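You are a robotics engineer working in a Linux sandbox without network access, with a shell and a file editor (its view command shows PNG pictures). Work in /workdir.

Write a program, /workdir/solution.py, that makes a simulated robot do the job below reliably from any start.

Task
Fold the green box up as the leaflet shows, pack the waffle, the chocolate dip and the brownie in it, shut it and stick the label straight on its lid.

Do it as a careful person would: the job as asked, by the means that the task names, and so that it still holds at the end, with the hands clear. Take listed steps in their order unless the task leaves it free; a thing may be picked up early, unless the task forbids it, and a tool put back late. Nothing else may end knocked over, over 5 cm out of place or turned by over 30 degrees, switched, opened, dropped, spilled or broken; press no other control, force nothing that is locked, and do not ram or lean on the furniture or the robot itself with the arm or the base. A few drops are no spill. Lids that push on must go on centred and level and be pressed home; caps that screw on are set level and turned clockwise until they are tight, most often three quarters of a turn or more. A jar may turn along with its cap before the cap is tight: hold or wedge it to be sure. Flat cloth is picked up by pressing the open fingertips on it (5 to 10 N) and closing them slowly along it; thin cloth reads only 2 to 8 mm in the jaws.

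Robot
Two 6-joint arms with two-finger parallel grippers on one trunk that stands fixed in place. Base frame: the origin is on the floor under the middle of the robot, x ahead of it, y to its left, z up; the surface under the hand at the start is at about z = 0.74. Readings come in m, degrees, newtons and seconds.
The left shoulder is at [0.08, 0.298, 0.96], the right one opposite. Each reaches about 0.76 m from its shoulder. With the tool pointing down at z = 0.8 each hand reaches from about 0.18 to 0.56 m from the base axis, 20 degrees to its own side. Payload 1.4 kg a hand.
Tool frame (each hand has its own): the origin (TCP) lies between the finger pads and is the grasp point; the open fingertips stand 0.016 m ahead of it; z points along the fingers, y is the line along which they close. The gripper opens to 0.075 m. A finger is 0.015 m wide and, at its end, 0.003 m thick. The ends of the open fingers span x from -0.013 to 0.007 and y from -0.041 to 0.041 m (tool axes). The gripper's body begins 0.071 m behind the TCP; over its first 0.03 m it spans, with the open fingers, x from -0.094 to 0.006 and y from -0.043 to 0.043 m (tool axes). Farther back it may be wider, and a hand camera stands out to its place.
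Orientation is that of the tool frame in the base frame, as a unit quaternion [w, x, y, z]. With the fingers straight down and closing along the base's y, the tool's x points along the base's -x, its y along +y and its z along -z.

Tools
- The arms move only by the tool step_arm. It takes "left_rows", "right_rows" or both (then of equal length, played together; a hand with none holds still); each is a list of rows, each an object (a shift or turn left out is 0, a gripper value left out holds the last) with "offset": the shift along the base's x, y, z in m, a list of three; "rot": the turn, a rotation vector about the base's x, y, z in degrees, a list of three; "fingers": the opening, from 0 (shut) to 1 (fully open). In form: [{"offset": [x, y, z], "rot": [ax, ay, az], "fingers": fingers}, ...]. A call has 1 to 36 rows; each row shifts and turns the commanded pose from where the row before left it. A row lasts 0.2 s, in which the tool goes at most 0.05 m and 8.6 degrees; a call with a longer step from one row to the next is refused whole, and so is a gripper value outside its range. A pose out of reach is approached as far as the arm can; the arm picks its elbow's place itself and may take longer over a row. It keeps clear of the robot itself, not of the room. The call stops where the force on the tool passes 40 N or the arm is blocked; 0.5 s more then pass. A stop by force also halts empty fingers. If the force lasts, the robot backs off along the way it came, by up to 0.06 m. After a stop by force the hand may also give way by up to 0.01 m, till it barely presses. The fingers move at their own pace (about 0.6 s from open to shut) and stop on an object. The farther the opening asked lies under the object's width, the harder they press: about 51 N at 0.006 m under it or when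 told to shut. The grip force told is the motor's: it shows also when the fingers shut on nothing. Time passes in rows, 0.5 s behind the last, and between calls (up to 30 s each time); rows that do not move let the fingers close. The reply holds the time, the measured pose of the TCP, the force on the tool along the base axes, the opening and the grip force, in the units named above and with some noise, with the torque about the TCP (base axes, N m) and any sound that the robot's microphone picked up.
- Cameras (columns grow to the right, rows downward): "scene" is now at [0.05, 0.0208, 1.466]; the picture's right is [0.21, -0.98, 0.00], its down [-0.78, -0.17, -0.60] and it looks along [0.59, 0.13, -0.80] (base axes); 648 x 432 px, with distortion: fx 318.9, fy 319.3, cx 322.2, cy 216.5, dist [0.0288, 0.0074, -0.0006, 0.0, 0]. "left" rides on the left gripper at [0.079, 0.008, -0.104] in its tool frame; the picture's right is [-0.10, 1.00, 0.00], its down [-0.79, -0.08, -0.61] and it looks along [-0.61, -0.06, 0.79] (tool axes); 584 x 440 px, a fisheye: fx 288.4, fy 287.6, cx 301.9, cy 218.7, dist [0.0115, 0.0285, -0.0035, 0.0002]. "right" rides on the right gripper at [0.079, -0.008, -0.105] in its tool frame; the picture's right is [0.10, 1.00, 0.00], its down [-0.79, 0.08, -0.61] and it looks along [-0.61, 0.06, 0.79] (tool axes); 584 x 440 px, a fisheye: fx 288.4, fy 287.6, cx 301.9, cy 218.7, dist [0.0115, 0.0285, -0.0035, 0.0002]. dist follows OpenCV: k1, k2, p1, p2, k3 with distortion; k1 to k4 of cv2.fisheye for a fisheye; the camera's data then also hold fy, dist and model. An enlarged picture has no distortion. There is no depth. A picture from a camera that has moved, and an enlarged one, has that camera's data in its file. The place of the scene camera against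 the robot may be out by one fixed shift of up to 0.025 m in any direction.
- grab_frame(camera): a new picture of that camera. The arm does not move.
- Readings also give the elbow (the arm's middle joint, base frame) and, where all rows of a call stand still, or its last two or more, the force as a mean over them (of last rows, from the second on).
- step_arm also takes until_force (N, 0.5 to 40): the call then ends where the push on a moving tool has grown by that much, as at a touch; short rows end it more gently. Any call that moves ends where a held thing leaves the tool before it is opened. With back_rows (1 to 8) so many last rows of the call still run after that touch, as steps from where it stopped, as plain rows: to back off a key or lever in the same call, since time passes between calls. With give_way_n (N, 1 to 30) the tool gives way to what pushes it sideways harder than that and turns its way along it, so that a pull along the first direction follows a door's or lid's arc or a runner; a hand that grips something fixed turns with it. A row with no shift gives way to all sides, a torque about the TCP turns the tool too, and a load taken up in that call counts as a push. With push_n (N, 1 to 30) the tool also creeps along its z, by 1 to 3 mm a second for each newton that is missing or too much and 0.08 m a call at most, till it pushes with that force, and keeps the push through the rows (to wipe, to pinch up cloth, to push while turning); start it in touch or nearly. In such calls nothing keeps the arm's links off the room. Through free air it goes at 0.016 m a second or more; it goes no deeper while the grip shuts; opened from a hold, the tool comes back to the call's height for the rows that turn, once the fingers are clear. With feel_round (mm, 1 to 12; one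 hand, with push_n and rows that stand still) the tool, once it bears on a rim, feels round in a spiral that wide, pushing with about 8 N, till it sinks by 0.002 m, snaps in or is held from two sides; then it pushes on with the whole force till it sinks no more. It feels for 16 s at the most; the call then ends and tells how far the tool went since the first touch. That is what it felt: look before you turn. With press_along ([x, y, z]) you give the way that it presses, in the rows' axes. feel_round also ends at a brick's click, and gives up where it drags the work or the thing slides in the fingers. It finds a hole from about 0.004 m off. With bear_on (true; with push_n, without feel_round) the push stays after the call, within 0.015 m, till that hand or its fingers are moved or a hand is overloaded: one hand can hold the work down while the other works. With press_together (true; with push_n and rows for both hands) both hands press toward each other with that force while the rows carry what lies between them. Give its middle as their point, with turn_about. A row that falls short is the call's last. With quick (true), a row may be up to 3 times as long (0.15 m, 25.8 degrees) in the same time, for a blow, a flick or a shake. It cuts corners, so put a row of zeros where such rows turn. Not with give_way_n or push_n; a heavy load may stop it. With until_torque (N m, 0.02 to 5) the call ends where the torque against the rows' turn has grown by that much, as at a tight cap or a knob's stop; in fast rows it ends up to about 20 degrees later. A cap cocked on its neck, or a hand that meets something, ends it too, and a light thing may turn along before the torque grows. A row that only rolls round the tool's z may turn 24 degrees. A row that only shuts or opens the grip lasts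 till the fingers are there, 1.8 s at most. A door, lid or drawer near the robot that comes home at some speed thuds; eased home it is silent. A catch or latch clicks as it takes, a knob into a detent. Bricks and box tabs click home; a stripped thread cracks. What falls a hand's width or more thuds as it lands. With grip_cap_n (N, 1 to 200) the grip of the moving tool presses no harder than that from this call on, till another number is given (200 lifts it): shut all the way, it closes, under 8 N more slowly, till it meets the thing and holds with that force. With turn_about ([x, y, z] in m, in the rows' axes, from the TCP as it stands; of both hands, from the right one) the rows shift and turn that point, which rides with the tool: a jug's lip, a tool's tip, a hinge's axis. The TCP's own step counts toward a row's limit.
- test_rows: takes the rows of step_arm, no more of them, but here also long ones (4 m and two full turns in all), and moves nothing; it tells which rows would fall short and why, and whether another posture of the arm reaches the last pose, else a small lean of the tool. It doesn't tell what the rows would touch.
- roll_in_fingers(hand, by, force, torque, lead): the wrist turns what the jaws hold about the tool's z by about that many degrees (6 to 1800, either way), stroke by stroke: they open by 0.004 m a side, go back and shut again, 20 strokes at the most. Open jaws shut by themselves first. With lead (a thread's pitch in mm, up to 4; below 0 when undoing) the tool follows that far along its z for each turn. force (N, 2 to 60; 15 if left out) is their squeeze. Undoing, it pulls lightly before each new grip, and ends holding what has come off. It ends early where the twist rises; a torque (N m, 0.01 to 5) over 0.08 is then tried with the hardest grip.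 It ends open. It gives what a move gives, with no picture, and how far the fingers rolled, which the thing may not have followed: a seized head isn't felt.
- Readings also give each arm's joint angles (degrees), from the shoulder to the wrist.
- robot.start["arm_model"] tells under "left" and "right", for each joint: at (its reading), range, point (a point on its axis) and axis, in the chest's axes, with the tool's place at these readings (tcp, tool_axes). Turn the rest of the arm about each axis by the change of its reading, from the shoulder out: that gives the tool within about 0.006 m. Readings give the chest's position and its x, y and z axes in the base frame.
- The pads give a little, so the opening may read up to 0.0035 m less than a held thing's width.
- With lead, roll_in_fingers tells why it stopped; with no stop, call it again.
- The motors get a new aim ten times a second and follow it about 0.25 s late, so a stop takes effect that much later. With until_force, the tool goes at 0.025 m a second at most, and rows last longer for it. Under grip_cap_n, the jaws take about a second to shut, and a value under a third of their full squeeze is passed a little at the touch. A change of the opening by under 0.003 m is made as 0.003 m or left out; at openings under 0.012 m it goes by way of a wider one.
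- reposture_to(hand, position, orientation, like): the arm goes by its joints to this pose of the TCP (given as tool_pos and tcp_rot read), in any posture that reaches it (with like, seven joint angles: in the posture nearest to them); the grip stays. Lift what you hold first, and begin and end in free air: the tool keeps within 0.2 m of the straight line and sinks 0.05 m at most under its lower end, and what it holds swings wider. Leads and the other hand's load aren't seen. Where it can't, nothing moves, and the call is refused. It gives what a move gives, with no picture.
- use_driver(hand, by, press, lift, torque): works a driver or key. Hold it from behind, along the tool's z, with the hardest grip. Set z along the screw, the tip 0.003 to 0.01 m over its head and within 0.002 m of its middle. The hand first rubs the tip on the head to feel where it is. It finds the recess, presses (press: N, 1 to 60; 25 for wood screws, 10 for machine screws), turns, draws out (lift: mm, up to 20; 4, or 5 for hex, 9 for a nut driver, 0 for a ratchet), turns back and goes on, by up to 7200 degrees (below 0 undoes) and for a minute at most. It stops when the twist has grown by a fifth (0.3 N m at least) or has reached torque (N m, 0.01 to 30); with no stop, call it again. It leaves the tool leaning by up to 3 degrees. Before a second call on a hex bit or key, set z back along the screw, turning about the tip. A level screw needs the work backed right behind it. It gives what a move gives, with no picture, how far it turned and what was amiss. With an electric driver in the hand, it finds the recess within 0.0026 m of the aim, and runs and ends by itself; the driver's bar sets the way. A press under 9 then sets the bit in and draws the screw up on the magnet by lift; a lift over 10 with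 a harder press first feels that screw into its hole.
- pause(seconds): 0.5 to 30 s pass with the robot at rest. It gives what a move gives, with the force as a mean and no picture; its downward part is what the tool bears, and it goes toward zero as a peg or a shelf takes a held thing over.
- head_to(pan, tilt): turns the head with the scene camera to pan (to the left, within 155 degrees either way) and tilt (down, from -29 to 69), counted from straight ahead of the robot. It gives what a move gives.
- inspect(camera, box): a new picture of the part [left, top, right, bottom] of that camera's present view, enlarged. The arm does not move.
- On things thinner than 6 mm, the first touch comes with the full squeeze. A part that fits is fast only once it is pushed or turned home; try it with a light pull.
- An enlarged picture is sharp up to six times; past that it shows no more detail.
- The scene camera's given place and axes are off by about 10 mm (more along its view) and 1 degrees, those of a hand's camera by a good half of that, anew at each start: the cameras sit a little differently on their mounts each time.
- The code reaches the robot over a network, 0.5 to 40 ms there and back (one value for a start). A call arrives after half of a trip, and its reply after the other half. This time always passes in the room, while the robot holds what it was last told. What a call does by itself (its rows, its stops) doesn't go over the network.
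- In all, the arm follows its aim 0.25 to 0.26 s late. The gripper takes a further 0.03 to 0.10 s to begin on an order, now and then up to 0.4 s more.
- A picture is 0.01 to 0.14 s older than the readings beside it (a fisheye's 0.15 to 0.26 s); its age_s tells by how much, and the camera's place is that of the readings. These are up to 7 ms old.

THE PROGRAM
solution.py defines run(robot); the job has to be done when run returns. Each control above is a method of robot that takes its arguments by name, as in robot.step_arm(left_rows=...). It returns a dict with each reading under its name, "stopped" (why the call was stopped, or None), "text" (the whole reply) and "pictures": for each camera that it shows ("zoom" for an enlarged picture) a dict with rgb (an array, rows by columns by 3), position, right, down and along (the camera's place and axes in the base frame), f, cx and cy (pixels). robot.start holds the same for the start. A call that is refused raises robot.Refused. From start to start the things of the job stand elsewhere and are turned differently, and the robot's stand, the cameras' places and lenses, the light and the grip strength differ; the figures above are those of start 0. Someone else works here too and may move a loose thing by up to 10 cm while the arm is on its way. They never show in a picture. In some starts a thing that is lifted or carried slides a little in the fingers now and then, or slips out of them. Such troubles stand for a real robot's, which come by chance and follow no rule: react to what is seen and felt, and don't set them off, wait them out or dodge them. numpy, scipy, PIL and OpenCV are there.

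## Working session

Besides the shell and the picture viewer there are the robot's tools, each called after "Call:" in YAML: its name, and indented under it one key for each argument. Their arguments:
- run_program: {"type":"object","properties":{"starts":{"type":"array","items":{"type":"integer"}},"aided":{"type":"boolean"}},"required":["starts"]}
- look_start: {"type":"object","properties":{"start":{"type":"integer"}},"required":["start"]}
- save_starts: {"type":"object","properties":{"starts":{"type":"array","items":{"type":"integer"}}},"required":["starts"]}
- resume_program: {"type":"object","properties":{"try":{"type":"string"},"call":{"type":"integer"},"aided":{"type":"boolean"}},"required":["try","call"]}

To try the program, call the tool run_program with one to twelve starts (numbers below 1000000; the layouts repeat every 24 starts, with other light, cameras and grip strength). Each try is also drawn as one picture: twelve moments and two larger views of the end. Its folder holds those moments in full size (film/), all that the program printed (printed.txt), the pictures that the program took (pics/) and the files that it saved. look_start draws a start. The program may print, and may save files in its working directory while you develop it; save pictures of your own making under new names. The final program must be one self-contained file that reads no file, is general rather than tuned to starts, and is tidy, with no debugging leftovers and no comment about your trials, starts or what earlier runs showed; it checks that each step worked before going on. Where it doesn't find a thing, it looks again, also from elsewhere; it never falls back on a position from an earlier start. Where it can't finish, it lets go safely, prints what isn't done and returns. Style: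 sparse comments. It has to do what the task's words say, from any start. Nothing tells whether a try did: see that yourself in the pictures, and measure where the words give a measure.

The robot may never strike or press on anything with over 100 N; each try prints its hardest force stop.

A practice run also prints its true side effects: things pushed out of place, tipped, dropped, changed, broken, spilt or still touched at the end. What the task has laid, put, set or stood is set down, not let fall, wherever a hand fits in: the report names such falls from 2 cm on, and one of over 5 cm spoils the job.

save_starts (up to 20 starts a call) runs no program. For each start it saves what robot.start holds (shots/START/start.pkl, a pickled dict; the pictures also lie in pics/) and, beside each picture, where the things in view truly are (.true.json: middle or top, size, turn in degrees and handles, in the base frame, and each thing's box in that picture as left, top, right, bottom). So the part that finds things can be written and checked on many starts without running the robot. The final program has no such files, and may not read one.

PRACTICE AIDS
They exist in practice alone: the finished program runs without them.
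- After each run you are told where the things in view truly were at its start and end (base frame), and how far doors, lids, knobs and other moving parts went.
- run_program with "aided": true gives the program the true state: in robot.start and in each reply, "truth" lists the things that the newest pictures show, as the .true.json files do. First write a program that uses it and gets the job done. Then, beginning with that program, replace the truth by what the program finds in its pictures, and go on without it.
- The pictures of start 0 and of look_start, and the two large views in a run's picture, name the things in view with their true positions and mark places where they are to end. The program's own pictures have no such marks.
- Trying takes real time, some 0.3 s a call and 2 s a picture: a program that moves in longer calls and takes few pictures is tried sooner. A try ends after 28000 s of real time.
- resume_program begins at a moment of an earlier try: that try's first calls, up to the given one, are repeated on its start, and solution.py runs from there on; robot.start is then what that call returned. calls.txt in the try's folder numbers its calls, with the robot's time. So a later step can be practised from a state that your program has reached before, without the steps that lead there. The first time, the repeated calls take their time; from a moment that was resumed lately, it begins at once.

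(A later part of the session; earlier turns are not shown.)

View /workdir/tmp/out.jpg

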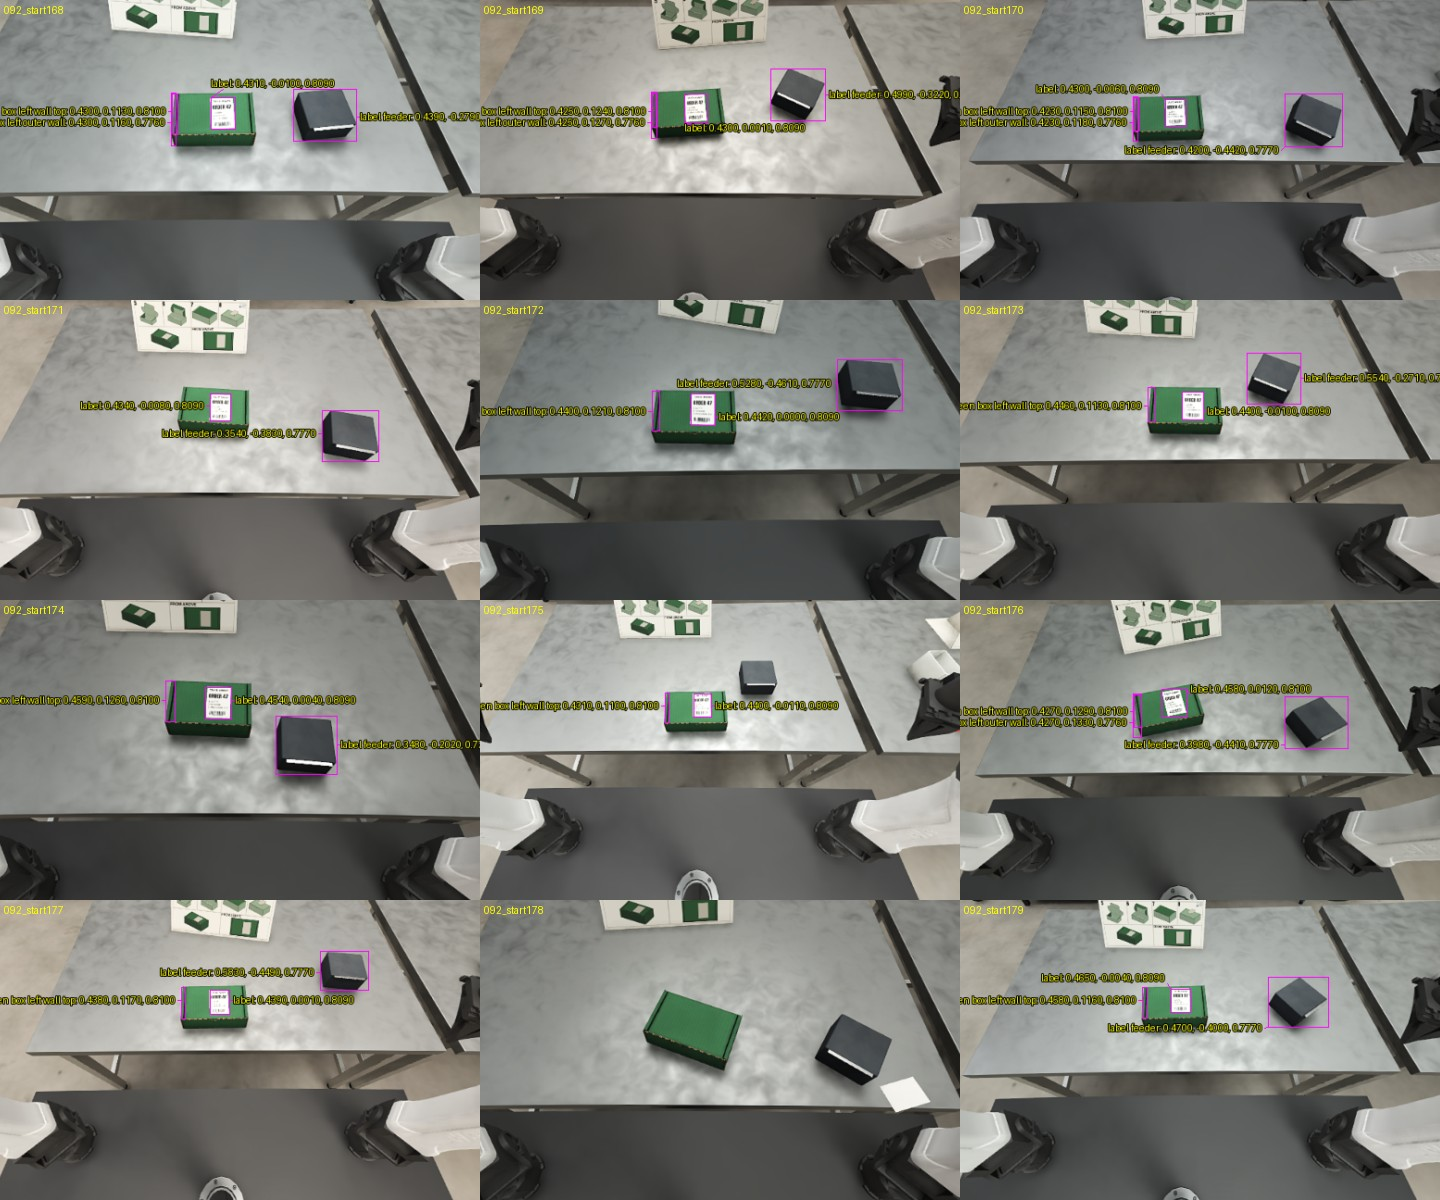

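```bash
cd /workdir && cat src/20_arm.py
```

```text
# ---------------------------------------------------------------- arms

class Trouble(Exception):
    pass


class Stopped(Trouble):
    pass


FRICTION = np.radians([0.15, 1.1, 0.85, 0.6, 0.65, 0.55])
PLAY = np.radians([-0.12, -0.06, 0.02, -0.05, -0.14, -0.2])
SAG = np.radians([0.0, 0.04, 0.05, 0.5, 0.1, 0.04])
SOFTNESS = 1 / np.array([80.0, 80.0, 80.0, 10.5, 10.5, 10.5])
# An arm that stays farther than this behind its command counts as blocked.
MOST_LEAD = 0.205
OPEN = 0.075
TIP = np.array([0.0, 0.0, 0.016])
PALM = np.array([0.0, 0.0, -0.071])
HAND = np.array([(x, y * s, z) for s in (-1, 1) for x, y, z in (
    (0, 40, 16), (7, 58, -60), (-94, 43, -71), (-94, 43, -101), (94, 22, -92), (94, 22, -120))]) / 1000
FINGER = np.array([(x, y, 16 - b) for b in range(0, 88, 4) for x in np.linspace(7, -8 - b, 6) for y in (0, 3 + b / 4)]) / 1000
# Balls that stand for the hand: place in the tool frame, then the radius kept from the trunk and from the other arm.
BALLS = np.array([(0, 0, 0, -58, 17), (3, 38, 12, -54, 5), (3, -38, 12, -54, 5), (-45, 0, -86, 1, 15),
                  (-85, 35, -86, -31, 16), (-85, -35, -86, -31, 16), (0, 35, -86, -33, 8), (0, -35, -86, -33, 8),
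                  (79, 0, -104, -39, 14), (-44, 0, -140, -35, 31), (40, 0, -120, -53, 10),
                  (0, 0, 0, -25, 34), (0, 0, 0, -19, 46), (0, 0, 0, -5, 51)]) / 1000


# Balls that enclose the hand: place in the tool frame and radius.
HULL = np.array([(x, y, -90, 23) for x in (-74, -44, -14) for y in (-24, 24)]
                + [(-44, 0, -128, 36), (-44, 0, -165, 36), (79, 0, -106, 23), (40, 0, -120, 14)]
                + [(x, y * s, z, r) for s in (-1, 1) for x, y, z, r in ((0, 30, 6, 12), (-8, 30, -22, 15), (-14, 30, -50, 18), (-46, 30, -56, 16))]) / 1000


def beyond(a, b):
    return np.hypot(np.maximum(a, 0), np.maximum(b, 0)) + np.minimum(np.maximum(a, b), 0)


class Arm:
    """One arm: what it was told, where its motors are, and where the tool then truly is."""

    def __init__(self, start, hand):
        self.hand = hand
        self.side = -1 if hand == "left" else 1
        self.chain = Chain(start, hand)
        self.told = read_pose(start, hand)
        self.q = read_joints(start, hand)
        self.aim = self.q.copy()
        self.way = np.zeros(6)
        self.trim = np.zeros(6)
        self.load = np.zeros(3)
        self.contact = TIP
        self.cargo = np.zeros((0, 3))
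        self.strain = np.zeros(6)
        self.offsets = np.zeros(6)
        self.base = np.eye(4)
        self.mount = inv(self.told) @ View(start["pictures"][hand]).T
        self.goal = self.true_pose(self.q)
        self.read(start)

    def read(self, reply):
        self.q = self.chain.ik(read_pose(reply, self.hand), read_joints(reply, self.hand))[0]
        self.force = np.array(reply[self.hand + "_wrist_force"], float)
        self.width, self.squeeze = reply[self.hand + "_grip_width"], reply[self.hand + "_grasp_force"]

    def gravity(self, q):
        T, P, A = self.chain.frames(q)
        links = [((P[1] + P[2]) / 2, 1.5), ((P[2] + P[3]) / 2, 1.0), ((P[3] + P[4]) / 2, 0.45),
                 ((P[4] + P[5]) / 2, 0.4), (apply(T, [-0.04, 0, -0.09]), 0.75)]
        places = np.array([p for p, _ in links])
        weights = 9.81 * np.array([m for _, m in links])
        torque = np.zeros(6)
        for i in range(1, 6):
            lever = weights[i - 1:] @ (places[i - 1:] - P[i])
            torque[i] = A[i, 1] * lever[0] - A[i, 0] * lever[1]
        return torque

    def flex(self, q, way):
        return SAG * (self.gravity(q) - self.strain) + PLAY * way

    def true_pose(self, q):
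        return self.base @ self.chain.fk(q + self.offsets + self.flex(q, self.way))

    @property
    def T(self):
        return self.true_pose(self.q)

    @property
    def lag(self):
        return apply(self.goal, TIP) - apply(self.T, TIP)

    def solve(self, T, q):
        """Motor angles that put the tool at T, and by how much they miss it."""
        goal = inv(self.base) @ T
        for _ in range(2):
            shift = self.offsets + SAG * self.gravity(q)
            q, miss = self.chain.ik(goal, q + shift, (-0.06, -0.06))
            q = q - shift
        over = np.maximum(self.chain.low + 0.02 - q, q - self.chain.high + 0.02).max()
        return np.clip(q, self.chain.low, self.chain.high), max(miss, 0.15 * over)

    def command(self):
        q = self.aim + (FRICTION - PLAY) * self.way + self.trim + (SOFTNESS + SAG) * self.strain
        return self.chain.fk(np.clip(q, self.chain.low, self.chain.high))

    def step_to(self, T, load, ease=2.0):
        """The command that brings the tool to T and has it push there with the force `load`."""
        q, miss = self.solve(T, self.aim)
        if miss > 0.001:
            q = self.nearest(T, self.aim, 0.35)
            d, a = gap(self.true_pose(q), T)
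            if d > 0.012 or a > 20:
                raise Trouble("a place is out of the %s arm's reach" % self.hand)
        strain = self.chain.jacobian(q)[1].T @ np.r_[load, np.cross(T[:3, :3] @ self.contact, load)]
        strain *= min(1.0, MOST_LEAD / (gap(self.chain.fk(q), self.chain.fk(q + (SOFTNESS + SAG) * strain))[0] + 1e-9))
        change = q - self.aim + 0.5 * SOFTNESS * (strain - self.strain)
        self.way = np.clip(self.way + np.clip(change / np.radians(0.1), -ease, ease), -1, 1)
        self.trim = self.trim * np.exp(-np.abs(q - self.aim) / np.radians(8))
        self.aim, self.goal, self.load, self.strain = q, T, load, strain
        return self.command()

    def correct(self):
        """Shift the command so that joints stuck short of their aim get there."""
        error = self.aim - PLAY * self.way + SAG * self.strain - self.q
        off = np.abs(error) > np.radians([0.08, 0.08, 0.08, 0.2, 0.2, 0.4])
        turning = off & (error * self.way < 0.5 * np.abs(error))
        self.trim = np.clip(self.trim + np.where(off, error, 0) * np.where(turning, 0.0, 1.0), -0.03, 0.03)
        self.trim = np.where(turning, 0.5 * self.trim - 0.15 * FRICTION * np.sign(error), self.trim)
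        self.way = np.where(off, np.sign(error), self.way)
        return self.command()

    def eased(self, T, axis, elbow=50):
        """T, leaned about this axis through the fingertips as far as it takes to keep the elbow bent."""
        tip, start = apply(T, TIP), np.r_[self.aim[0], 0.9, 1.3, 0.7, self.aim[4:]]
        for lean in range(0, 40, 2):
            leaned = hinge(tip, axis, np.radians(lean)) @ T
            q, miss = self.solve(leaned, start)
            if miss < 0.001 and q[2] > np.radians(elbow):
                break
        return leaned

    def nearest(self, T, q, shy=1.0):
        """Motor angles well inside their ranges that bring the tool to T's place, turned as nearly like it as can be."""
        shift = self.offsets + SAG * self.gravity(q)
        margin = shy * np.radians([[3, 3, 26, 5, 4, 3], [3, 3, 4, 7, 4, 3]]) + [shift, -shift]
        return self.chain.ik(inv(self.base) @ T, q + shift, margin, 0.03)[0] - shift

    def route(self, stops):
        """Joint angles along straight lines through free air, bent where the joints can't follow them."""
        path, A = [self.aim], self.goal
        for B in stops:
            last, turns = self.nearest(B, self.posture(B)), path[-1:]
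            for T in line(A, B, 0.04, 7.0):
                turns.append(self.nearest(T, turns[-1]))
            if np.abs(turns[-1] - last).max() > 0.2 or np.abs(np.diff(turns, axis=0)).max() > 0.35:
                turns = np.linspace(path[-1], last, int(np.abs(last - path[-1]).max() / 0.1) + 2)
            path += list(turns[1:])
            A = self.true_pose(path[-1])
        return path[1:]

    def posture(self, T):
        """A first guess at the joints for T."""
        x, y, _ = T[:3, 3] - 0.15 * T[:3, 2] - self.chain.points[0]
        turn = np.arctan2(y, x)
        out, across = rz(np.degrees(turn))[:, :2].T @ T[:3, 2]
        q = np.r_[self.side * turn, 0.7, 1.5, 0.9 - np.arctan2(out, -T[2, 2]), np.arccos(self.side * across), 0]
        R = self.chain.fk(q)[:3, :3].T @ T[:3, :3]
        q[5] = self.side * np.arctan2(R[1, 0], R[0, 0])
        return self.chain.ik(T, np.clip(q, self.chain.low, self.chain.high))[0]

    def balls(self, q):
        T, P, _ = self.chain.frames(q)
        return np.r_[apply(T, BALLS[:-3, :3]), P[3:5], [(3 * P[3] + P[2]) / 4]]

    def hull(self, q):
        """Centres and radii of balls that enclose the hand and the forearm."""
        T, P, A = self.chain.frames(q)
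        arm = [P[4] - self.side * d * A[4] for d in (0, 0.025, 0.05)] + [P[3] + k * (P[2] - P[3]) for k in (0, 0.2, 0.4)]
        return np.r_[apply(T, HULL[:, :3]), arm, apply(T, self.cargo)], np.r_[HULL[:, 3], [0.036] * 3, [0.046] * 3, [0.012] * len(self.cargo)]

    def room(self, q, obstacles):
        centres, radii = self.hull(q)
        return obstacles.query(centres)[0] - radii

    def comfort(self, T, q=None):
        """Joints for T, and the least room (degrees or mm) to the joints' ends, the trunk and the table."""
        q, miss = self.solve(T, self.posture(T) if q is None else q)
        if miss > 0.001:
            return q, -10 - 1000 * miss
        x, y, z = self.balls(q).T
        trunk = np.minimum(beyond(x - 0.224, z - 0.911), beyond(np.hypot(x - 0.065, np.abs(y) - 0.3) - 0.118, z - 1.064))
        joints = np.degrees(np.minimum(q - self.chain.low, self.chain.high - q)) - [0, 0, 25, 0, 12, 0]
        return q, min(joints.min(), 1000 * (trunk - BALLS[:, 3]).min() - 10, 1000 * (z[-3:].min() - TABLE) - 45,
                      1000 * (apply(T, HAND[np.abs(HAND[:, 2]) > 0.05])[:, 2].min() - TABLE) - 3)

    def restart(self, reply):
        """After a stop the robot aims at where the arm is."""
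        self.told, self.aim = read_pose(reply, self.hand), self.q.copy()
        self.way, self.trim, self.strain, self.load = np.zeros(6), np.zeros(6), np.zeros(6), np.zeros(3)
        self.goal = self.T

    def reaches(self, poses, q=None):
        q = self.aim if q is None else q
        for T in poses:
            q, miss = self.solve(T, q)
            if miss > 0.001:
                return None
        return q


def line(A, B, step=0.03, turn=6.0):
    d, a = gap(A, B)
    n = int(max(1, np.ceil(d / step), np.ceil(a / turn)))
    return [blend(A, B, (i + 1) / n) for i in range(n)]


def through(A, poses, step=0.03, turn=6.0):
    path = []
    for B in poses:
        path += line(A, B, step, turn)
        A = B
    return path


def ramp(points, steps):
    """These tuples of numbers joined up, with no change larger than `steps`; the first is left out."""
    return [p for a, b in zip(points, points[1:]) for p in np.linspace(a, b, int(np.abs(np.subtract(b, a) / steps).max()) + 2)[1:]]


def shifted(T, d):
    return pose(T[:3, 3] + d, T[:3, :3])


def raised(T, dz):
    return shifted(T, [0, 0, dz])


def lifted(T, clear):
    """T, raised till all of the hand is this high over the table."""
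    return raised(T, max(0.0, TABLE + clear - apply(T, HAND)[:, 2].min()))


SHORTFALL = re.compile(r"(left|right) hand out of reach.*?\(row (\d+):.*?short by ([\d.]+) m and ([\d.]+) deg")


def as_row(A, B, fingers):
    row = {"offset": (B[:3, 3] - A[:3, 3]).tolist(), "rot": np.degrees(logm(B[:3, :3] @ A[:3, :3].T)).tolist()}
    return row if fingers is None else {**row, "fingers": float(fingers)}


class Rig:
    """The robot: plays paths of true tool poses on either or both arms."""

    def __init__(self, robot):
        self.robot = robot
        self.left, self.right = self.arms = [Arm(robot.start, hand) for hand in HANDS]
        self.reply = robot.start
        self.clicks = 0
        self.adrift = set()

    def other(self, arm):
        return self.right if arm is self.left else self.left

    def apart(self, joints):
        """The room between the two arms, with these joints for either."""
        left, right = (arm.balls(joints.get(arm, arm.aim)) for arm in self.arms)
        return (np.linalg.norm(left[:, None] - right, axis=-1) - BALLS[:, 4, None] - BALLS[:, 4]).min()

    def take(self, reply):
        self.reply = reply
        self.clicks += sum(row.count("click") for row in reply["text"].splitlines() if row.startswith("heard"))
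        for arm in self.arms:
            arm.read(reply)

    def send(self, commands, skips=8, **options):
        """commands: {arm: [(commanded pose, fingers), ...]}, all equally long. Rows that fall short are skipped."""
        tracks = {arm: [(arm.told, None)] for arm in commands}
        for stage in zip(*commands.values()):
            gaps = [gap(track[-1][0], T) for track, (T, _) in zip(tracks.values(), stage)]
            n = int(max(max(1, np.ceil(d / 0.049), np.ceil(a / 8.4)) for d, a in gaps))
            for track, (T, fingers) in zip(tracks.values(), stage):
                track += [(blend(track[-1][0], T, (i + 1) / n), fingers) for i in range(n)]
        total = len(track) - 1
        count = min(total, 36)
        self.take(self.robot.step_arm(**{arm.hand + "_rows": [as_row(A, *b) for (A, _), b in zip(track, track[1:count + 1])]
                                         for arm, track in tracks.items()}, **options))
        if self.reply["stopped"]:
            self.adrift |= {*HANDS}
        if "left the tool" in (self.reply["stopped"] or "") and skips:
            row = min(int(re.search(r"row (\d+)", self.reply["stopped"] + " row 1")[1]), total)
            rest = {arm: tracks[arm][row:] if arm in tracks else [(arm.told, None)] * (total + 1 - row) for arm in self.arms}
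            for arm in self.arms:
                arm.told = read_pose(self.reply, arm.hand)
            return self.send(rest, skips - 1, **options)
        if self.reply["stopped"]:
            why, holding = self.reply["stopped"], {arm: (arm.goal, 0.8 * arm.load) for arm in self.arms if arm not in commands}
            for arm in self.arms:
                arm.restart(self.reply)
            for arm, (T, load) in holding.items():
                if load.any():
                    self.play({arm: [T] * 3}, loads={arm: load})
            raise Stopped(why)
        short = {hand: (int(row), 1000 * float(d) + float(a)) for hand, row, d, a in SHORTFALL.findall(self.reply["text"])}
        self.adrift |= {*short}
        count = min([count] + [row for row, _ in short.values()])
        for arm, track in tracks.items():
            before, arm.told = track[count - 1][0], track[count][0]
            if arm.hand in short:
                arm.told = blend(arm.told, before, min(1.0, short[arm.hand][1] / (gap(before, arm.told) @ np.array([1000, 1]) + 0.01)))
        if short and not skips:
            for arm in commands:
                arm.restart(self.reply)
                arm.told = tracks[arm][count - 1][0]
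            raise Stopped("the arms can't follow a path")
        if count < total:
            self.send({arm: track[count + 1:] for arm, track in tracks.items()}, skips - bool(short), **options)

    def find_aim(self, arm):
        """After a stop or a detour the robot's aim is not quite known; it lies midway between where small swings end."""
        if arm.hand in self.adrift or np.abs(arm.aim - PLAY * arm.way - arm.q).max() > np.radians(2.2):
            ends, swing = [], 1.5 * FRICTION + 0.005
            self.adrift.discard(arm.hand)
            for ways in ((-1, -1, 1, 1), (-1, -1)):
                self.send({arm: [(arm.chain.fk(arm.aim + way * swing), None) for way in ways]})
                ends.append(arm.q)
            note("aim", arm.hand, 1000 * (arm.chain.fk(np.mean(ends, 0) - swing)[:3, 3] - arm.told[:3, 3]), gap(arm.chain.fk(np.mean(ends, 0) - swing), arm.told)[1])
            arm.told, arm.aim = arm.chain.fk(np.mean(ends, 0) - swing), arm.q.copy()
            arm.way, arm.trim = -np.ones(6), np.zeros(6)

    def allowed(self, moves):
        """Whether the robot finds room between its own parts for these moves (arm, pose, load), one after the other."""
        twins, rows = {arm: copy(arm) for arm in self.arms}, {hand + "_rows": [] for hand in HANDS}
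        for mover, T, load in moves:
            for arm, twin in twins.items():
                before = twin.told
                if arm is mover:
                    twin.aim = twin.nearest(T, twin.posture(T))
                    with suppress(Trouble):
                        twin.told = twin.step_to(T, np.asarray(load, float))
                rows[arm.hand + "_rows"].append(as_row(before, twin.told, None))
        text = self.robot.test_rows(**rows)["text"]
        if "would" in text: note("tested", text[:300].replace("\n", " "))
        return "other arm" not in text and "robot's body" not in text

    def play(self, paths, fingers=None, loads={}, ease=2.0, **options):
        """paths: {arm: [true poses]}, one pose a row; the shorter one waits at its end. Loads change evenly."""
        n = max(len(p) for p in paths.values())
        commands, before = {}, [dict(vars(arm)) for arm in self.arms]
        for arm in {*paths, *loads}:
            path = list(paths.get(arm, [arm.goal]))
            path += path[-1:] * (n - len(path))
            f = fingers.get(arm) if isinstance(fingers, dict) else fingers if arm in paths else None
            forces = np.linspace(arm.load, np.asarray(loads.get(arm, arm.load), float), n + 1)[1:]
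            try:
                steps = [arm.step_to(T, load, ease) for T, load in zip(path, forces)]
            except Trouble:
                for each, state in zip(self.arms, before):
                    vars(each).update(state)
                raise
            commands[arm] = list(zip(steps, f if np.ndim(f) else [f] * n))
        self.send(commands, **options)

    def bear(self, loads, rows=4):
        self.play({arm: [arm.goal] * rows for arm in loads}, loads=loads)

    def settle(self, arms, tolerance=0.001):
        """Joints that stick and slip hunt round their aim, so less is asked with each try."""
        for k in range(7):
            late = [arm for arm in arms if gap(arm.T, arm.goal)[0] > tolerance + 0.0006 * k]
            if not late:
                break
            self.send({arm: [(arm.correct(), None)] * 2 for arm in late})

    def insist(self, arm, tolerance, newtons, tries=6):
        """Pushes harder, up to this force, till the fingertips are at their goal; False if they don't get there."""
        for _ in range(tries):
            if np.linalg.norm(arm.lag) < tolerance:
                break
            J = arm.chain.jacobian(arm.q)[1][:3]
            load = arm.load + 0.6 * np.linalg.solve(J * SOFTNESS @ J.T, arm.lag)
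            self.bear({arm: load * min(1.0, newtons / np.linalg.norm(load))}, 2)
        return np.linalg.norm(arm.lag) < tolerance

    def go(self, goals, fingers=None, step=0.035, turn=6.5, tolerance=None, **options):
        """goals: {arm: pose or list of poses}, joined by straight lines."""
        paths = {arm: through(arm.goal, g if isinstance(g, list) else [g], step, turn) for arm, g in goals.items()}
        self.play(paths, fingers, **options)
        if tolerance:
            self.settle(list(goals), tolerance)

    def grip(self, arm, fingers, **options):
        for _ in range(3):
            before = arm.width
            self.send({arm: [(arm.told, fingers)] * 3}, **options)
            if abs(arm.width - before) < 0.002 or abs(arm.width - fingers * OPEN) < 0.004:
                break
```

```bash
cd /workdir && ls -d runs/08[5-9]_start* runs/09*_start* | tr '\n' ' '; echo; for d in runs/08[5-9]_start*; do s=${d##*start}; if [ $((s%24)) -eq 10 ]; then ls $d; grep -nE "label plan|pin |tested|trying|DONE|GAVE" $d/log.txt | tail -20 | cut -c1-260; fi; done; cat tmp/off.py; cat tmp/l2.py; cat exp/dev.py
```

```text
runs/085_start64 runs/085_start65 runs/085_start66 runs/085_start67 runs/085_start68 runs/085_start69 runs/085_start70 runs/085_start71 runs/085_start72 runs/085_start73 runs/085_start74 runs/085_start75 runs/086_start76 runs/086_start77 runs/086_start78 runs/086_start79 runs/086_start80 runs/086_start81 runs/086_start82 runs/086_start83 runs/086_start84 runs/086_start85 runs/086_start86 runs/086_start87 runs/087_start104 runs/087_start107 runs/087_start88 runs/087_start89 runs/087_start90 runs/087_start91 runs/087_start92 runs/087_start93 runs/087_start94 runs/087_start95 runs/087_start96 runs/087_start99 runs/088_start108 runs/088_start109 runs/088_start110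 runs/088_start111 runs/088_start115 runs/088_start116 runs/088_start117 runs/088_start123 runs/088_start126 runs/088_start128 runs/088_start131 runs/088_start143 runs/089_start110 runs/089_start111 runs/089_start117 runs/089_start123 runs/089_start126 runs/089_start144 runs/089_start145 runs/089_start146 runs/089_start148 runs/089_start149 runs/089_start151 runs/089_start160 runs/090_start149 runs/091_start149 runs/092_start168 runs/092_start169 runs/092_start170 runs/092_start171 runs/092_start172 runs/092_start173 runs/092_start174 runs/092_start175 runs/092_start176 runs/092_start177 runs/092_start178 runs/092_start179 
calls.txt
ck_arrange.pkl
ck_choose_place.pkl
ck_end.pkl
ck_fold_left.pkl
ck_fold_right.pkl
ck_free.pkl
ck_get_bearings.pkl
ck_lock_sides.pkl
ck_pack_food.pkl
ck_right.pkl
ck_survey.pkl
ck_turn_for_packing.pkl
ck_wall20.pkl
film.png
log.txt
moves.pkl
printed.txt
sheet0.jpg
solution.py
v043_001.pkl
v044_002.pkl
v045_003.pkl
v059_004.pkl
v060_005.pkl
v069_006.pkl
v070_007.pkl
v072_008.pkl
v098_009.pkl
v099_010.pkl
v104_011.pkl
v117_012.pkl
v128_013.pkl
v137_014.pkl
v141_015.pkl
v158_016.pkl
v167_017.pkl
v180_018.pkl
v190_019.pkl
v200_020.pkl
v213_021.pkl
v222_022.pkl
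v235_023.pkl
v245_024.pkl
v254_025.pkl
v263_026.pkl
v288_027.pkl
v290_028.pkl
v319_029.pkl
v328_030.pkl
v354_031.pkl
v363_032.pkl
v372_033.pkl
v373_034.pkl
v374_035.pkl
v375_036.pkl
v377_037.pkl
v414_038.pkl
v415_039.pkl
v416_040.pkl
v417_041.pkl
v418_042.pkl
v419_043.pkl
v421_044.pkl
v458_045.pkl
v459_046.pkl
v460_047.pkl
v461_048.pkl
v462_049.pkl
v463_050.pkl
v465_051.pkl
v497_052.pkl
v498_053.pkl
v499_054.pkl
v507_055.pkl
v511_056.pkl
v524_057.pkl
v539_058.pkl
v552_059.pkl
v565_060.pkl
v580_061.pkl
v593_062.pkl
v606_063.pkl
v620_064.pkl
v634_065.pkl
v648_066.pkl
v662_067.pkl
v676_068.pkl
# offline helpers: exec(open('tmp/off.py').read())
import glob, pickle, os, sys
os.chdir('/workdir/tmp')
for f in sorted(glob.glob('/workdir/src/*.py')) + ['/workdir/exp/dev.py', '/workdir/exp/aid.py']: exec(open(f).read())
os.chdir('/workdir')
def load(p): return restore(Aided, None, open(p, 'rb').read())
def boxpts(x0, x1, y0, y1, z0, z1, d=8):
    g = np.stack(np.meshgrid(*[np.linspace(a, b, max(2, int((b - a) / d) + 1)) for a, b in ((x0, x1), (y0, y1), (z0, z1))]), -1).reshape(-1, 3)
    return g[np.any((g == g.min(0)) | (g == g.max(0)), 1)]
def hand_parts(h):
    parts = {}
    for s, n in ((-1, 'f-'), (1, 'f+')):
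        P = []
        for z in np.arange(16, -72, -3.0):
            b = 16 - z; x0 = -1 - b * 0.9; t = 3 + 0.25 * b
            for x in np.linspace(x0, 7, int((7 - x0) / 4) + 2):
                P += [(x, s * h, z), (x, s * min(h + t, max(43, h + 3.5)), z)]
        parts[n] = np.array(P)
    parts['body'] = np.r_[boxpts(-94, 6, -43, 43, -101, -71), boxpts(-78, -8, -35, 35, -200, -101)]
    parts['cam'] = np.r_[boxpts(66, 94, -22, 22, -120, -92, 6), np.linspace([0, 0, -135], [75, 0, -112], 14)]
    return {k: v / 1000 for k, v in parts.items()}
def seg_dist(P, a, b):
    t = np.clip((P - a) @ (b - a) / max((b - a) @ (b - a), 1e-12), 0, 1); return np.linalg.norm(P - a - t[:, None] * (b - a), axis=1)
def panel_dist(P, T, outline):
    Q = apply(inv(T), P); z = np.abs(Q[:, 2] + CARD / 2)
    e = np.min([seg_dist(Q[:, :2], a[:2], b[:2]) for a, b in zip(outline, np.roll(outline, -1, 0))], 0)
    return np.hypot(z, np.where(inside(outline, Q), 0, e)) - CARD / 2
def clearance(T, h, B, angles, limit=12, skip=()):
    out = []; poses = panel_poses(B, angles)
    for n, P in hand_parts(h).items():
        P = apply(T, P); d = (P[:, 2].min() - TABLE) * 1000
        if d < limit: out.append('%s/table %.0f' % (n, d))
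        for k, (_, _, _, o) in PANELS.items():
            if k in skip or apply(poses[k], o)[:, 2].max() < TABLE + 0.004: continue
            d = panel_dist(P, poses[k], o).min() * 1000
            if d < limit: out.append('%s/%s %.0f' % (n, k, d))
    return ', '.join(out)
def reach(arm, T, q=None):
    q, miss = arm.solve(T, arm.aim if q is None else q)
    m = np.degrees(np.minimum(q - arm.chain.low, arm.chain.high - q))
    return q, ('OK ' if miss < 0.001 else 'MISS%.0f ' % (miss * 1000)) + 'j%d:%.0f' % (m[3:].argmin() + 4, m[3:].min())
def draw(B, angles, hands, size=300, scale=0.75, centre=(0, 20, 90)):
    ims = []
    for ax in (np.array([[1, 0, 0], [0, 0, -1]]), np.array([[0, 1, 0], [0, 0, -1]]), np.array([[1, 0, 0], [0, -1, 0]])):
        im = np.full((size, int(size * 1.4), 3), 255, np.uint8)
        px = lambda P: np.round((apply(inv(B), P) * 1000 - centre) @ ax.T * scale + [size * 0.7, size / 2]).astype(np.int32)
        for k, T in panel_poses(B, angles).items(): cv2.polylines(im, [px(apply(T, PANELS[k][3]))], True, (0, 140, 0))
        for c, (T, h) in zip(((200, 0, 0), (0, 0, 200)), hands):
            for n, P in hand_parts(h).items(): cv2.polylines(im, [cv2.convexHull(px(apply(T, P)))], True, c)
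        ims.append(im)
    return np.hstack(ims)
HP=np.array([(0,0,0),(3,38,12),(3,-38,12),(-45,0,-86),(-85,35,-86),(-85,-35,-86),(0,35,-86),(0,-35,-86),(79,0,-104),(-44,0,-140),(40,0,-120)])/1000
GRP=np.array([0,1,1,2,3,3,4,4,5,6,7,8,9,10])
def spheres(arm,q):
    T,P,A=arm.chain.frames(q); return np.r_[apply(T,HP),P[[3,4]],[(P[3]*3+P[2])/4]]
def body_gap(arm,q):
    S=spheres(arm,q)*1000; r=np.array([-58,-54,1,-31,-33,-39,-35,-53,-25,-19,-5])[GRP]
    f=lambda dx,dz: np.where((dx>0)|(dz>0),np.hypot(np.maximum(dx,0),np.maximum(dz,0)),np.maximum(dx,dz))
    return (np.minimum(f(S[:,0]-224,S[:,2]-911),f(np.hypot(S[:,0]-65,np.abs(S[:,1])-300)-118,S[:,2]-1064))-r).min()
def arms_gap(L,ql,R,qr):
    r=np.array([17,5,15,16,8,14,31,10,34,46,51])[GRP]
    return (np.linalg.norm(spheres(L,ql)[:,None]-spheres(R,qr)[None],axis=-1)*1000-r[:,None]-r[None]).min()
def reach(arm, T, q=None):
    q, miss = arm.solve(T, arm.aim if q is None else q)
    m = np.degrees(np.minimum(q - arm.chain.low, arm.chain.high - q)); b = body_gap(arm, q)
    return q, ('OK ' if miss < 0.001 else 'MISS%.0f ' % (miss * 1000)) + 'j%d:%.0f' % (m[1:].argmin() + 2, m[1:].min()) + (' BODY%.0f' % b if b < 40 else '')
def overhang(T,h,P,normal):
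    "how far the finger (z<65) sticks out along `normal` (box frame) beyond its tip"
    Q=apply(inv(P)@T,np.r_[hand_parts(h)['f-'],hand_parts(h)['f+']])*1000; d=Q@normal
    return d[(Q[:,2]>45)&(Q[:,2]<63)].max()-d[Q[:,2]<Q[:,2].min()+6].max()
exec(open('/workdir/tmp/off.py').read())
for s in (110,111,117,123,126,144,145,146,148,151):
    j=load('runs/089_start%d/ck_shut_lid.pkl'%s)
    pl=j.label_plans(j.B)
    print(s,np.round(j.label[:2,3]*1000),'%.0f'%yaw_of(j.label),' | '.join('%.0f %s %s/%d r%.0f'%(p[0],p[1].hand[0],p[2],p[3][0],1000*np.linalg.norm((j.label@nip(p[2],-33,2))[:3,3]-0.15*(j.label@nip(p[2],-33,2))[:3,2]-p[1].chain.points[1])) for p in pl[:4]))
import pickle, base64, os, traceback, time, zlib
np.set_printoptions(linewidth=200, suppress=True, precision=1)
LOG = open('log.txt', 'w')
def note(*a):
    print('[%d]' % Dev.n, *[np.round(x, 2) if isinstance(x, (float, np.floating, np.ndarray)) else x for x in a], file=LOG, flush=True)
def moved(r):
    new={t['name'].replace('green box ', ''): t for t in r.get('truth',[])}
    return ' '.join('%s=%.0f'%(SHORT[k],t['now']) for k,t in new.items() if k in SHORT and k in Dev.truth and abs(t['now']-Dev.truth[k]['now'])>0.7)
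class Dev:
    n = 0
    moves = []
    job = None
    truth = {}
    known = {}
    def __init__(self, robot): self.r = robot; self.start = robot.start; self.Refused = robot.Refused
    def __getattr__(self, name):
        def call(**k):
            Dev.n += 1
            r = getattr(self.r, name)(**k)
            if r.get('stopped'): note('STOPPED', r['stopped'])
            extra = [l for l in r['text'].splitlines() if not l.startswith(('t:', 'left_', 'right_', 'chest', 'head pan', 'left joints', 'right joints', 'stops so far', 'stopped in'))]
            if name == 'step_arm' and extra: note('TEXT', *[re.sub(r' hand out of reach.*?\(row (\d+): (the arm would )?', r' r\1 ', e).replace(' degrees)', '').replace('short by ', '') for e in extra])
            if name == 'step_arm' and Dev.job is not None:
                for a in Dev.job.arms:
                    if a.hand + '_rows' in k: Dev.moves.append((a.hand, a.told.copy(), read_pose(r, a.hand), read_joints(r, a.hand), r[a.hand + '_wrist_force'], r[a.hand + '_ft_torque'], a.aim.copy(), a.way.copy(), Dev.n, a.goal.copy(), a.strain.copy(), r[a.hand + '_grip_width'], moved(r) + ' oF%.0f' % np.linalg.norm(r[Dev.job.other(a).hand + '_wrist_force'])))
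            if 'truth' in r: Dev.truth = {t['name'].replace('green box ', ''): t for t in r['truth']}; Dev.known.update({k: dict(t, call=Dev.n) for k, t in Dev.truth.items()})
            return r
        return call
def ckpt(job, name):
    r = job.robot; job.robot = None; job.reply = None
    w = job.wide; keep = {k: w.__dict__.pop(k) for k in ('rgb', 'light', 'green', 'greenness', 'warmth', 'yellowness') if k in w.__dict__}
    d = dict(job.__dict__); d['arms'] = [dict(a.__dict__, chain=a.chain.__dict__) for a in job.arms]; d.pop('left'); d.pop('right'); d['wide'] = dict(w.__dict__)
    pickle.dump((Dev.n, d), open('ck_%s.pkl' % name, 'wb')); job.robot = r; w.__dict__.update(keep)
    note('CKPT', name, 'call', Dev.n)
def restore(cls, robot, blob):
    Dev.n, d = pickle.loads(blob)
    job = cls.__new__(cls); job.__dict__.update(d); job.robot = robot; job.clicks = 0
    def mk(c, dd):
        o = c.__new__(c); o.__dict__.update(dd); return o
    job.arms = [mk(Arm, dict(dict(load=np.zeros(3), strain=np.zeros(6), contact=TIP, cargo=np.zeros((0, 3))), **dict(a, chain=mk(Chain, a['chain'])))) for a in d['arms']]; job.left, job.right = job.arms; job.wide = mk(View, d['wide'])
    return job
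SHORT = {'front wall': 'F', 'back wall': 'B', 'lid': 'lid', 'tuck flap': 'tuck'}
for s_ in ('left', 'right'):
    for a_, b_ in (('front ear', 'fe'), ('back ear', 'be'), ('outer wall', 'o'), ('wall top', 't'), ('inner wall', 'i'), ('lid wing', 'w')): SHORT[s_ + ' ' + a_] = b_ + s_[0].upper()
SHOW = []
def truth_line():
    t = Dev.truth
    if 'green box' not in t: return ''
    b = t['green box']
    return 'box %s %.0f tilt %s | ' % (b['centre'], b['yaw'], b['tilt']) + ' '.join('%s=%.0f' % (SHORT[k], t[k]['now']) for k in SHORT if k in t and abs(t[k]['now'])>0.5 and (SHORT[k] in SHOW or not SHOW))
def arm_line(job, arms=None):
    return ' '.join('%s tip %s err %s F %s g%.1f w%.0f' % (a.hand[0], np.round(apply(inv(job.B) @ a.T, TIP) * 1000, 1), np.round(job.B[:3, :3].T @ (apply(a.T, TIP) - apply(a.goal, TIP)) * 1000, 1), np.round(job.B[:3, :3].T @ a.force), a.squeeze, a.width * 1000) for a in (job.arms if arms is None else arms))
SNAPS = []
def snap(job, name, pts=None, cam=None, arms=None):
    if cam: v = job.hand_view(cam)
    else: v = job.zoom(apply(job.B, (np.array([[-200, -130, 0], [200, -130, 0], [-200, 150, 150], [200, 150, 150]]) if pts is None else np.array(pts)) / 1000))
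    im = cv2.resize(v.rgb[:, :, ::-1], (648, 436)); im = (255 * (im / 255.) ** 0.7).astype(np.uint8)
    cv2.putText(im, name, (5, 20), 0, 0.7, (0, 255, 255), 2); SNAPS.append(im)
    note(name, truth_line(), arm_line(job, arms))
    return v
def sheet():
    for k in range(0, len(SNAPS), 9):
        ims = SNAPS[k:k + 9]; ims = ims + [np.zeros_like(ims[0])] * (-len(ims) % 3)
        g = np.vstack([np.hstack(ims[i:i + 3]) for i in range(0, len(ims), 3)])
        cv2.imwrite('sheet%d.jpg' % (k // 9), cv2.resize(g, None, fx=0.8, fy=0.8, interpolation=cv2.INTER_AREA))
def run(robot):
    robot = Dev(robot); cls = globals().get('Aided', Job)
    try:
        job = restore(cls, robot, zlib.decompress(base64.b64decode(CK))) if 'CK' in globals() else cls(robot)
        Dev.job = job
        experiment(job)
    except Exception:
        note(traceback.format_exc())
    try: ckpt(job, 'end')
    except Exception: pass
    sheet(); pickle.dump(Dev.moves, open('moves.pkl', 'wb'))
def closeup(job, arm, name, point, half=22):
    v = View(job.robot.start['pictures'][arm.hand]) if False else None
    if not hasattr(job, 'fish'):
        w = job.hand_view(arm); job.fish = dict(f=w.f, c=w.c, model=w.model, dist=w.dist)
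    w = View.__new__(View); w.__dict__.update(job.fish)
    p = w.project(np.array([point]), arm.mount)[0]
    r = job.robot.inspect(camera=arm.hand, box=[int(p[0] - half * 1.5), int(p[1] - half), int(p[0] + half * 1.5), int(p[1] + half)])
    im = cv2.resize(np.asarray(r['pictures']['zoom']['rgb'])[:, :, ::-1], (648, 436)); im = (255 * (im / 255.) ** 0.6).astype(np.uint8)
    cv2.putText(im, name, (5, 20), 0, 0.7, (0, 255, 255), 2); SNAPS.append(im)
NAMES = {'front wall': 'front', 'back wall': 'back', 'lid': 'lid', 'tuck flap': 'tuck'}
for s_, c_ in (('left', 'L'), ('right', 'R')):
    for a_, b_ in (('front ear', 'fear'), ('back ear', 'bear'), ('outer wall', 'outer'), ('wall top', 'top'), ('inner wall', 'inner'), ('lid wing', 'wing')): NAMES[s_ + ' ' + a_] = b_ + c_
def true_B():
    t = Dev.truth; b = t['green box']
    P, Q = [(0, 0)], [b['centre'][:2]]
    for k, p in (('front wall', (0, -61.6)), ('back wall', (0, 61.6)), ('left outer wall', (-103.3, 0)), ('right outer wall', (103.3, 0))):
        if k in t: P.append(p); Q.append(t[k]['pivot'][:2])
    P, Q = np.array(P) / 1000, np.array(Q)
    f = least_squares(lambda x: np.r_[((P @ rz(x[2])[:2, :2].T + x[:2] - Q) * 1000).ravel(), wrap(x[2] - b['yaw'])], [*b['centre'][:2], b['yaw']]).x
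    return pose([f[0], f[1], TABLE + CARD], rz(f[2]))
def tlook(j, tag='', arms=None, pic=None):
    """dev: pose and angles from the truth"""
    if pic is None: j.scene()
    else: snap(j, tag, pic, arms=arms or [])
    if not hasattr(j, 'toff'): j.toff = j.B @ inv(true_B()); note('toff', j.toff[:3, 3] * 1000)
    if 'green box' in Dev.truth: j.B = j.toff @ true_B()
    for k, n in NAMES.items():
        if k in Dev.truth: j.angles[n] = Dev.truth[k]['now']
    if pic is None: note(tag, truth_line(), arm_line(j, arms) if arms else '')
```

```bash
cd /workdir && for d in runs/088_start* runs/089_start*; do echo "== $d"; awk '/label plan/{p=1} p' $d/log.txt | grep -E "label plan|^[0-9. ]*pin |tested|trying|STOP|pinned|off " | cut -c1-200 | head -12; done 2>/dev/null | head -150; for d in runs/092_start*; do echo $d $(tail -120 $d/calls.txt | grep -c test_rows); done
```

```text
== runs/088_start108
[785] label plan right (40, -15, -1) (35, -15, -1) 8
[808] tested left hand would fall short: row 2, 3, 4, 5 (row 2: the arm would meet the other arm; short by 0.006 m and 0.0 degrees; no clear posture reaches the last pose from here; it does with the t
[813] pinned b[412, 44, 751],-94,t0 l[437, -14, 823],-93,t15 l tip [15.  27.4 69.5] err [ 1.  -1.6  1.5] F [ 1. -1.  9.] g41.4 w0
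[815] off b[412, 44, 751],-94,t0 l[434, -14, 814],-93,t9 r tip [ 20.2 -62.4  89. ] err [ 2.7 -0.4 -5. ] F [-4.  1. -2.] g0.1 w10
== runs/088_start109
[843] label plan left (40, -30, 1) (42, -30, 1) 14
[854] trying the jaws don't get to the label
[862] label plan left (40, -30, 1) (42, -30, 1) 14
[873] trying the jaws don't get to the label
[881] label plan right (60, -15, -1) (35, -15, -1) 13
[911] pinned l[446, -9, 822],-93,t15 l tip [13.6 24.  65.9] err [-0.4 -5.  -2.1] F [2. 1. 9.] g44.8 w0
[923] trying the arms can't follow a path
== runs/088_start110
== runs/088_start111
== runs/088_start115
[714] label plan right (40, -30, -1) (35, -30, -1) 8
[738] tested left hand would fall short: row 3, 4, 5 (row 3: the arm would meet the other arm; short by 0.028 m and 3.0 degrees; no clear posture reaches the last pose from here; it does with the tool
[739] tested left hand would fall short: row 1, 2, 3, 4, 5, 6 (row 1: the arm would meet the other arm; short by 0.229 m and 49.0 degrees; no clear posture reaches the last pose from here; it does wit
[740] tested left hand would fall short: row 1 (row 1: the arm would meet the other arm; short by 0.228 m and 49.0 degrees; another posture of the arm reaches the last pose)
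[745] pinned b[422, 64, 751],96,t0 l[452, 9, 825],-86,t26 l tip [14.3 25.  68.9] err [ 0.3 -4.   0.9] F [-0. -3.  9.] g37.6 w0
[747] off b[422, 64, 751],96,t0 l[448, 9, 813],-86,t7 r tip [ 19.4 -61.8  88. ] err [ 4.4  0.2 -6. ] F [-5.  2. -1.] g0.0 w10
== runs/088_start116
[658] label plan right (40, -30, -1) (35, -30, -1) 16
[687] pinned b[406, 65, 751],91,t0 l[437, 6, 821],-88,t3 l tip [13.9 27.5 69.6] err [-0.1 -1.5  1.6] F [ 0. -1.  9.] g38.9 w0
[689] off b[406, 66, 751],91,t0 l[434, 6, 810],-89,t1 r tip [ 18.2 -62.7  87.8] err [ 3.2 -0.7 -6.2] F [-4.  2. -1.] g0.0 w9
== runs/088_start117
== runs/088_start123
== runs/088_start126
== runs/088_start128
[787] label plan right (40, 15, 1) (35, 15, 1) 2
[812] pinned b[420, 57, 751],94,t0 l[454, 0, 821],-88,t9 l tip [ 9.9 27.9 63.8] err [-4.1 -1.1 -4.2] F [0. 1. 9.] g37.5 w0
[814] off b[420, 57, 751],94,t0 l[452, -1, 812],-88,t5 r tip [ 21.5 -61.9  96.1] err [-1.   0.1  2.1] F [-1.  3. -2.] g0.2 w10
== runs/088_start131
[871] label plan right (40, 15, 1) (35, 15, 1) 1
[900] pinned b[444, 54, 751],-91,t0 l[474, 7, 824],-90,t22 l tip [ 8.9 26.5 58.6] err [-5.1 -2.5 -9.4] F [ 0. -1.  7.] g40.1 w0
[902] off b[444, 54, 751],-91,t0 l[470, 7, 812],-91,t5 r tip [ 26.7 -61.4  93.5] err [ 4.2  0.6 -0.5] F [-2.  2. -3.] g0.1 w10
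== runs/088_start143
[903] label plan right (40, 45, 1) (42, 45, 1) 9
[928] pinned b[425, 54, 751],-88,t0 l[460, -2, 824],-91,t14 l tip [12.4 26.3 64.2] err [-1.6 -2.7 -3.8] F [ 2.  2. 10.] g37.2 w0
[930] off b[425, 54, 751],-88,t0 l[456, -2, 812],-91,t5 r tip [ 29.  -64.8  91.7] err [ 1.5 -2.8 -2.3] F [-0.  2. -3.] g0.0 w10
== runs/089_start110
[685] label plan left (40, -75, 1) (42, -75, 1) 11
[688] trying the label is not where it was seen
[696] label plan left (40, -75, 1) (42, -75, 1) 11
[710] trying the jaws don't get to the label
[718] label plan left (40, -60, 1) (42, -60, 1) 11
[721] trying the label is not where it was seen
[729] label plan left (40, -60, 1) (42, -60, 1) 11
[743] trying the jaws don't get to the label
[751] label plan right (40, 45, 1) (42, 45, 1) 11
[778] pinned l[436, 6, 821],-93,t2 l tip [12.  29.4 73.8] err [-2.   0.4  5.8] F [-3. -6.  9.] g30.6 w0
[780] off l[433, 6, 811],-93,t2 r tip [ 28.  -66.1  90.1] err [ 0.5 -4.1 -3.9] F [ 0.  1. -2.] g0.1 w9
== runs/089_start111
[736] label plan right (40, 45, 1) (42, 45, 1) 12
[764] pinned b[434, 48, 751],91,t0 l[468, -11, 821],-91,t4 l tip [12.8 24.7 65.3] err [-1.2 -4.3 -2.7] F [ 1. -2.  8.] g43.8 w0
[766] off b[433, 48, 751],91,t0 l[464, -12, 811],-91,t2 r tip [ 27.4 -65.   91.6] err [-0.1 -3.  -2.4] F [ 0.  2. -3.] g0.0 w10
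== runs/089_start117
[706] label plan right (40, -15, -1) (35, -15, -1) 4
[725] tested right hand would fall short: row 8 (row 8: the arm would meet the other arm; short by 0.004 m and 0.0 degrees; another posture of the arm reaches the last pose)
[726] tested left hand would fall short: row 1, 2, 3, 4, 5 (row 1: the arm would meet the other arm; short by 0.009 m and 2.0 degrees; no clear posture reaches the last pose from here; it does with th
[727] tested left hand would fall short: row 3, 4 (row 3: the arm would meet the other arm; short by 0.018 m and 2.0 degrees; no clear posture reaches the last pose from here; it does with the tool tu
[732] pinned b[423, 51, 751],-96,t0 l[447, -6, 825],-97,t24 l tip [ 9.8 23.8 66.3] err [-4.2 -5.2 -1.7] F [-0.  0.  9.] g42.6 w0
[734] off b[423, 51, 751],-96,t0 l[443, -5, 814],-97,t8 r tip [ 20.3 -60.2  89.6] err [ 2.8  1.8 -4.4] F [-3. -0.  0.] g0.0 w10
== runs/089_start123
[764] label plan right (60, -30, -1) (35, -30, -1) 5
[784] tested left hand would fall short: row 3, 4 (row 3: the arm would meet the other arm; short by 0.004 m and 0.0 degrees; no clear posture reaches the last pose from here; it does with the tool tu
[785] tested left hand would fall short: row 3, 4 (row 3: the arm would meet the other arm; short by 0.024 m and 2.0 degrees; no clear posture reaches the last pose from here; it does with the tool tu
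[786] tested left hand would fall short: row 1, 2, 3, 4, 5 (row 1: the arm would meet the other arm; short by 0.185 m and 10.0 degrees; another posture of the arm reaches the last pose) right hand wou
[791] pinned b[404, 50, 751],-88,t0 l[434, -5, 823],-88,t17 l tip [12.2 25.4 68.7] err [-1.8 -3.6  0.7] F [0. 0. 9.] g42.7 w0
[793] off b[403, 50, 751],-88,t0 l[431, -5, 814],-88,t9 r tip [ 17.4 -62.5  86.3] err [ 2.4 -0.5 -7.7] F [-6.  1. -2.] g0.1 w10
== runs/089_start126
[668] label plan left (60, -15, 1) (35, -15, 1) 6
[692] pinned w[475, 36, 752],-92,t0 l[449, 3, 826],-93,t33 r tip [29.2 27.1 63.8] err [ 3.2 -1.9 -4.2] F [-1.  1.  8.] g40.8 w0
[694] off w[475, 36, 752],-92,t0 l[444, 3, 811],-92,t4 l tip [ 15.8 -61.2  93.8] err [-1.7  0.8 -0.2] F [ 2.  1. -2.] g0.1 w10
== runs/089_start144
[671] label plan left (40, -30, 1) (42, -30, 1) 14
[697] pinned w[475, 18, 752],-89,t0 c[424, -35, 753],-60,t4 b[424, 45, 751],91,t0 l[449, -9, 824],-88,t18 r tip [24.  26.5 66.9] err [-2.  -2.5 -1.1] F [ 1. -3.  9.] g39.3 w0
[699] off w[475, 18, 752],-89,t0 c[424, -35, 753],-60,t4 b[424, 45, 751],91,t0 l[445, -9, 812],-88,t5 l tip [ 13.2 -64.1  91.7] err [-1.8 -2.1 -2.3] F [ 2.  2. -3.] g0.1 w9
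== runs/089_start145
[672] label plan left (30, -15, 1) (35, -15, 1) 18
[693] pinned c[423, -30, 751],9,t0 b[422, 51, 751],-87,t0 l[454, -1, 823],-88,t17 r tip [28.3 26.4 64.7] err [ 2.3 -2.6 -3.3] F [ 0. -3.  8.] g45.0 w0
[695] off c[423, -30, 751],9,t0 b[422, 51, 751],-87,t0 l[451, -1, 813],-88,t7 l tip [ 17.6 -61.9  93. ] err [ 0.1  0.1 -1. ] F [ 3.  2. -1.] g0.0 w10
== runs/089_start146
[833] label plan right (60, -15, -1) (35, -15, -1) 11
[853] tested right hand would fall short: row 6, 8 (row 6: the arm would meet the other arm; short by 0.007 m and 0.0 degrees; another posture of the arm reaches the last pose)
[858] pinned b[406, 53, 751],87,t0 l[424, -3, 826],-92,t28 l tip [14.8 27.4 67.2] err [ 0.8 -1.6 -0.8] F [-0. -1. 10.] g43.7 w0
[860] off b[406, 53, 751],87,t0 l[420, -4, 813],-92,t7 r tip [ 21.9 -63.3  88.7] err [ 4.4 -1.3 -5.3] F [-3.  2. -2.] g0.1 w10
== runs/089_start148
[757] label plan right (50, -15, -1) (35, -15, -1) 7
[780] pinned b[396, 57, 751],89,t0 l[426, 0, 822],-92,t15 l tip [14.5 27.  71. ] err [ 0.5 -2.   3. ] F [ 0.  1. 10.] g37.2 w0
[782] off b[396, 57, 751],89,t0 l[424, 0, 813],-92,t7 r tip [ 19.5 -62.5  89.9] err [ 2.  -0.5 -4.1] F [-4.  2. -1.] g0.1 w10
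== runs/089_start149
== runs/089_start151
[770] label plan right (40, -15, -1) (35, -15, -1) 14
[796] pinned b[420, 48, 751],-86,t0 l[455, -7, 821],-86,t10 l tip [10.9 26.5 64.5] err [-3.1 -2.5 -3.5] F [0. 0. 7.] g37.0 w0
[798] off b[420, 48, 751],-86,t0 l[452, -7, 812],-86,t6 r tip [ 19.6 -62.5  89.8] err [ 2.1 -0.5 -4.2] F [-3.  1. -2.] g0.1 w10
== runs/089_start160
runs/092_start168 5
runs/092_start169 5
runs/092_start170 3
runs/092_start171 1
runs/092_start172 1
runs/092_start173 1
runs/092_start174 1
runs/092_start175 1
runs/092_start176 1
runs/092_start177 1
runs/092_start178 0
runs/092_start179 1
```

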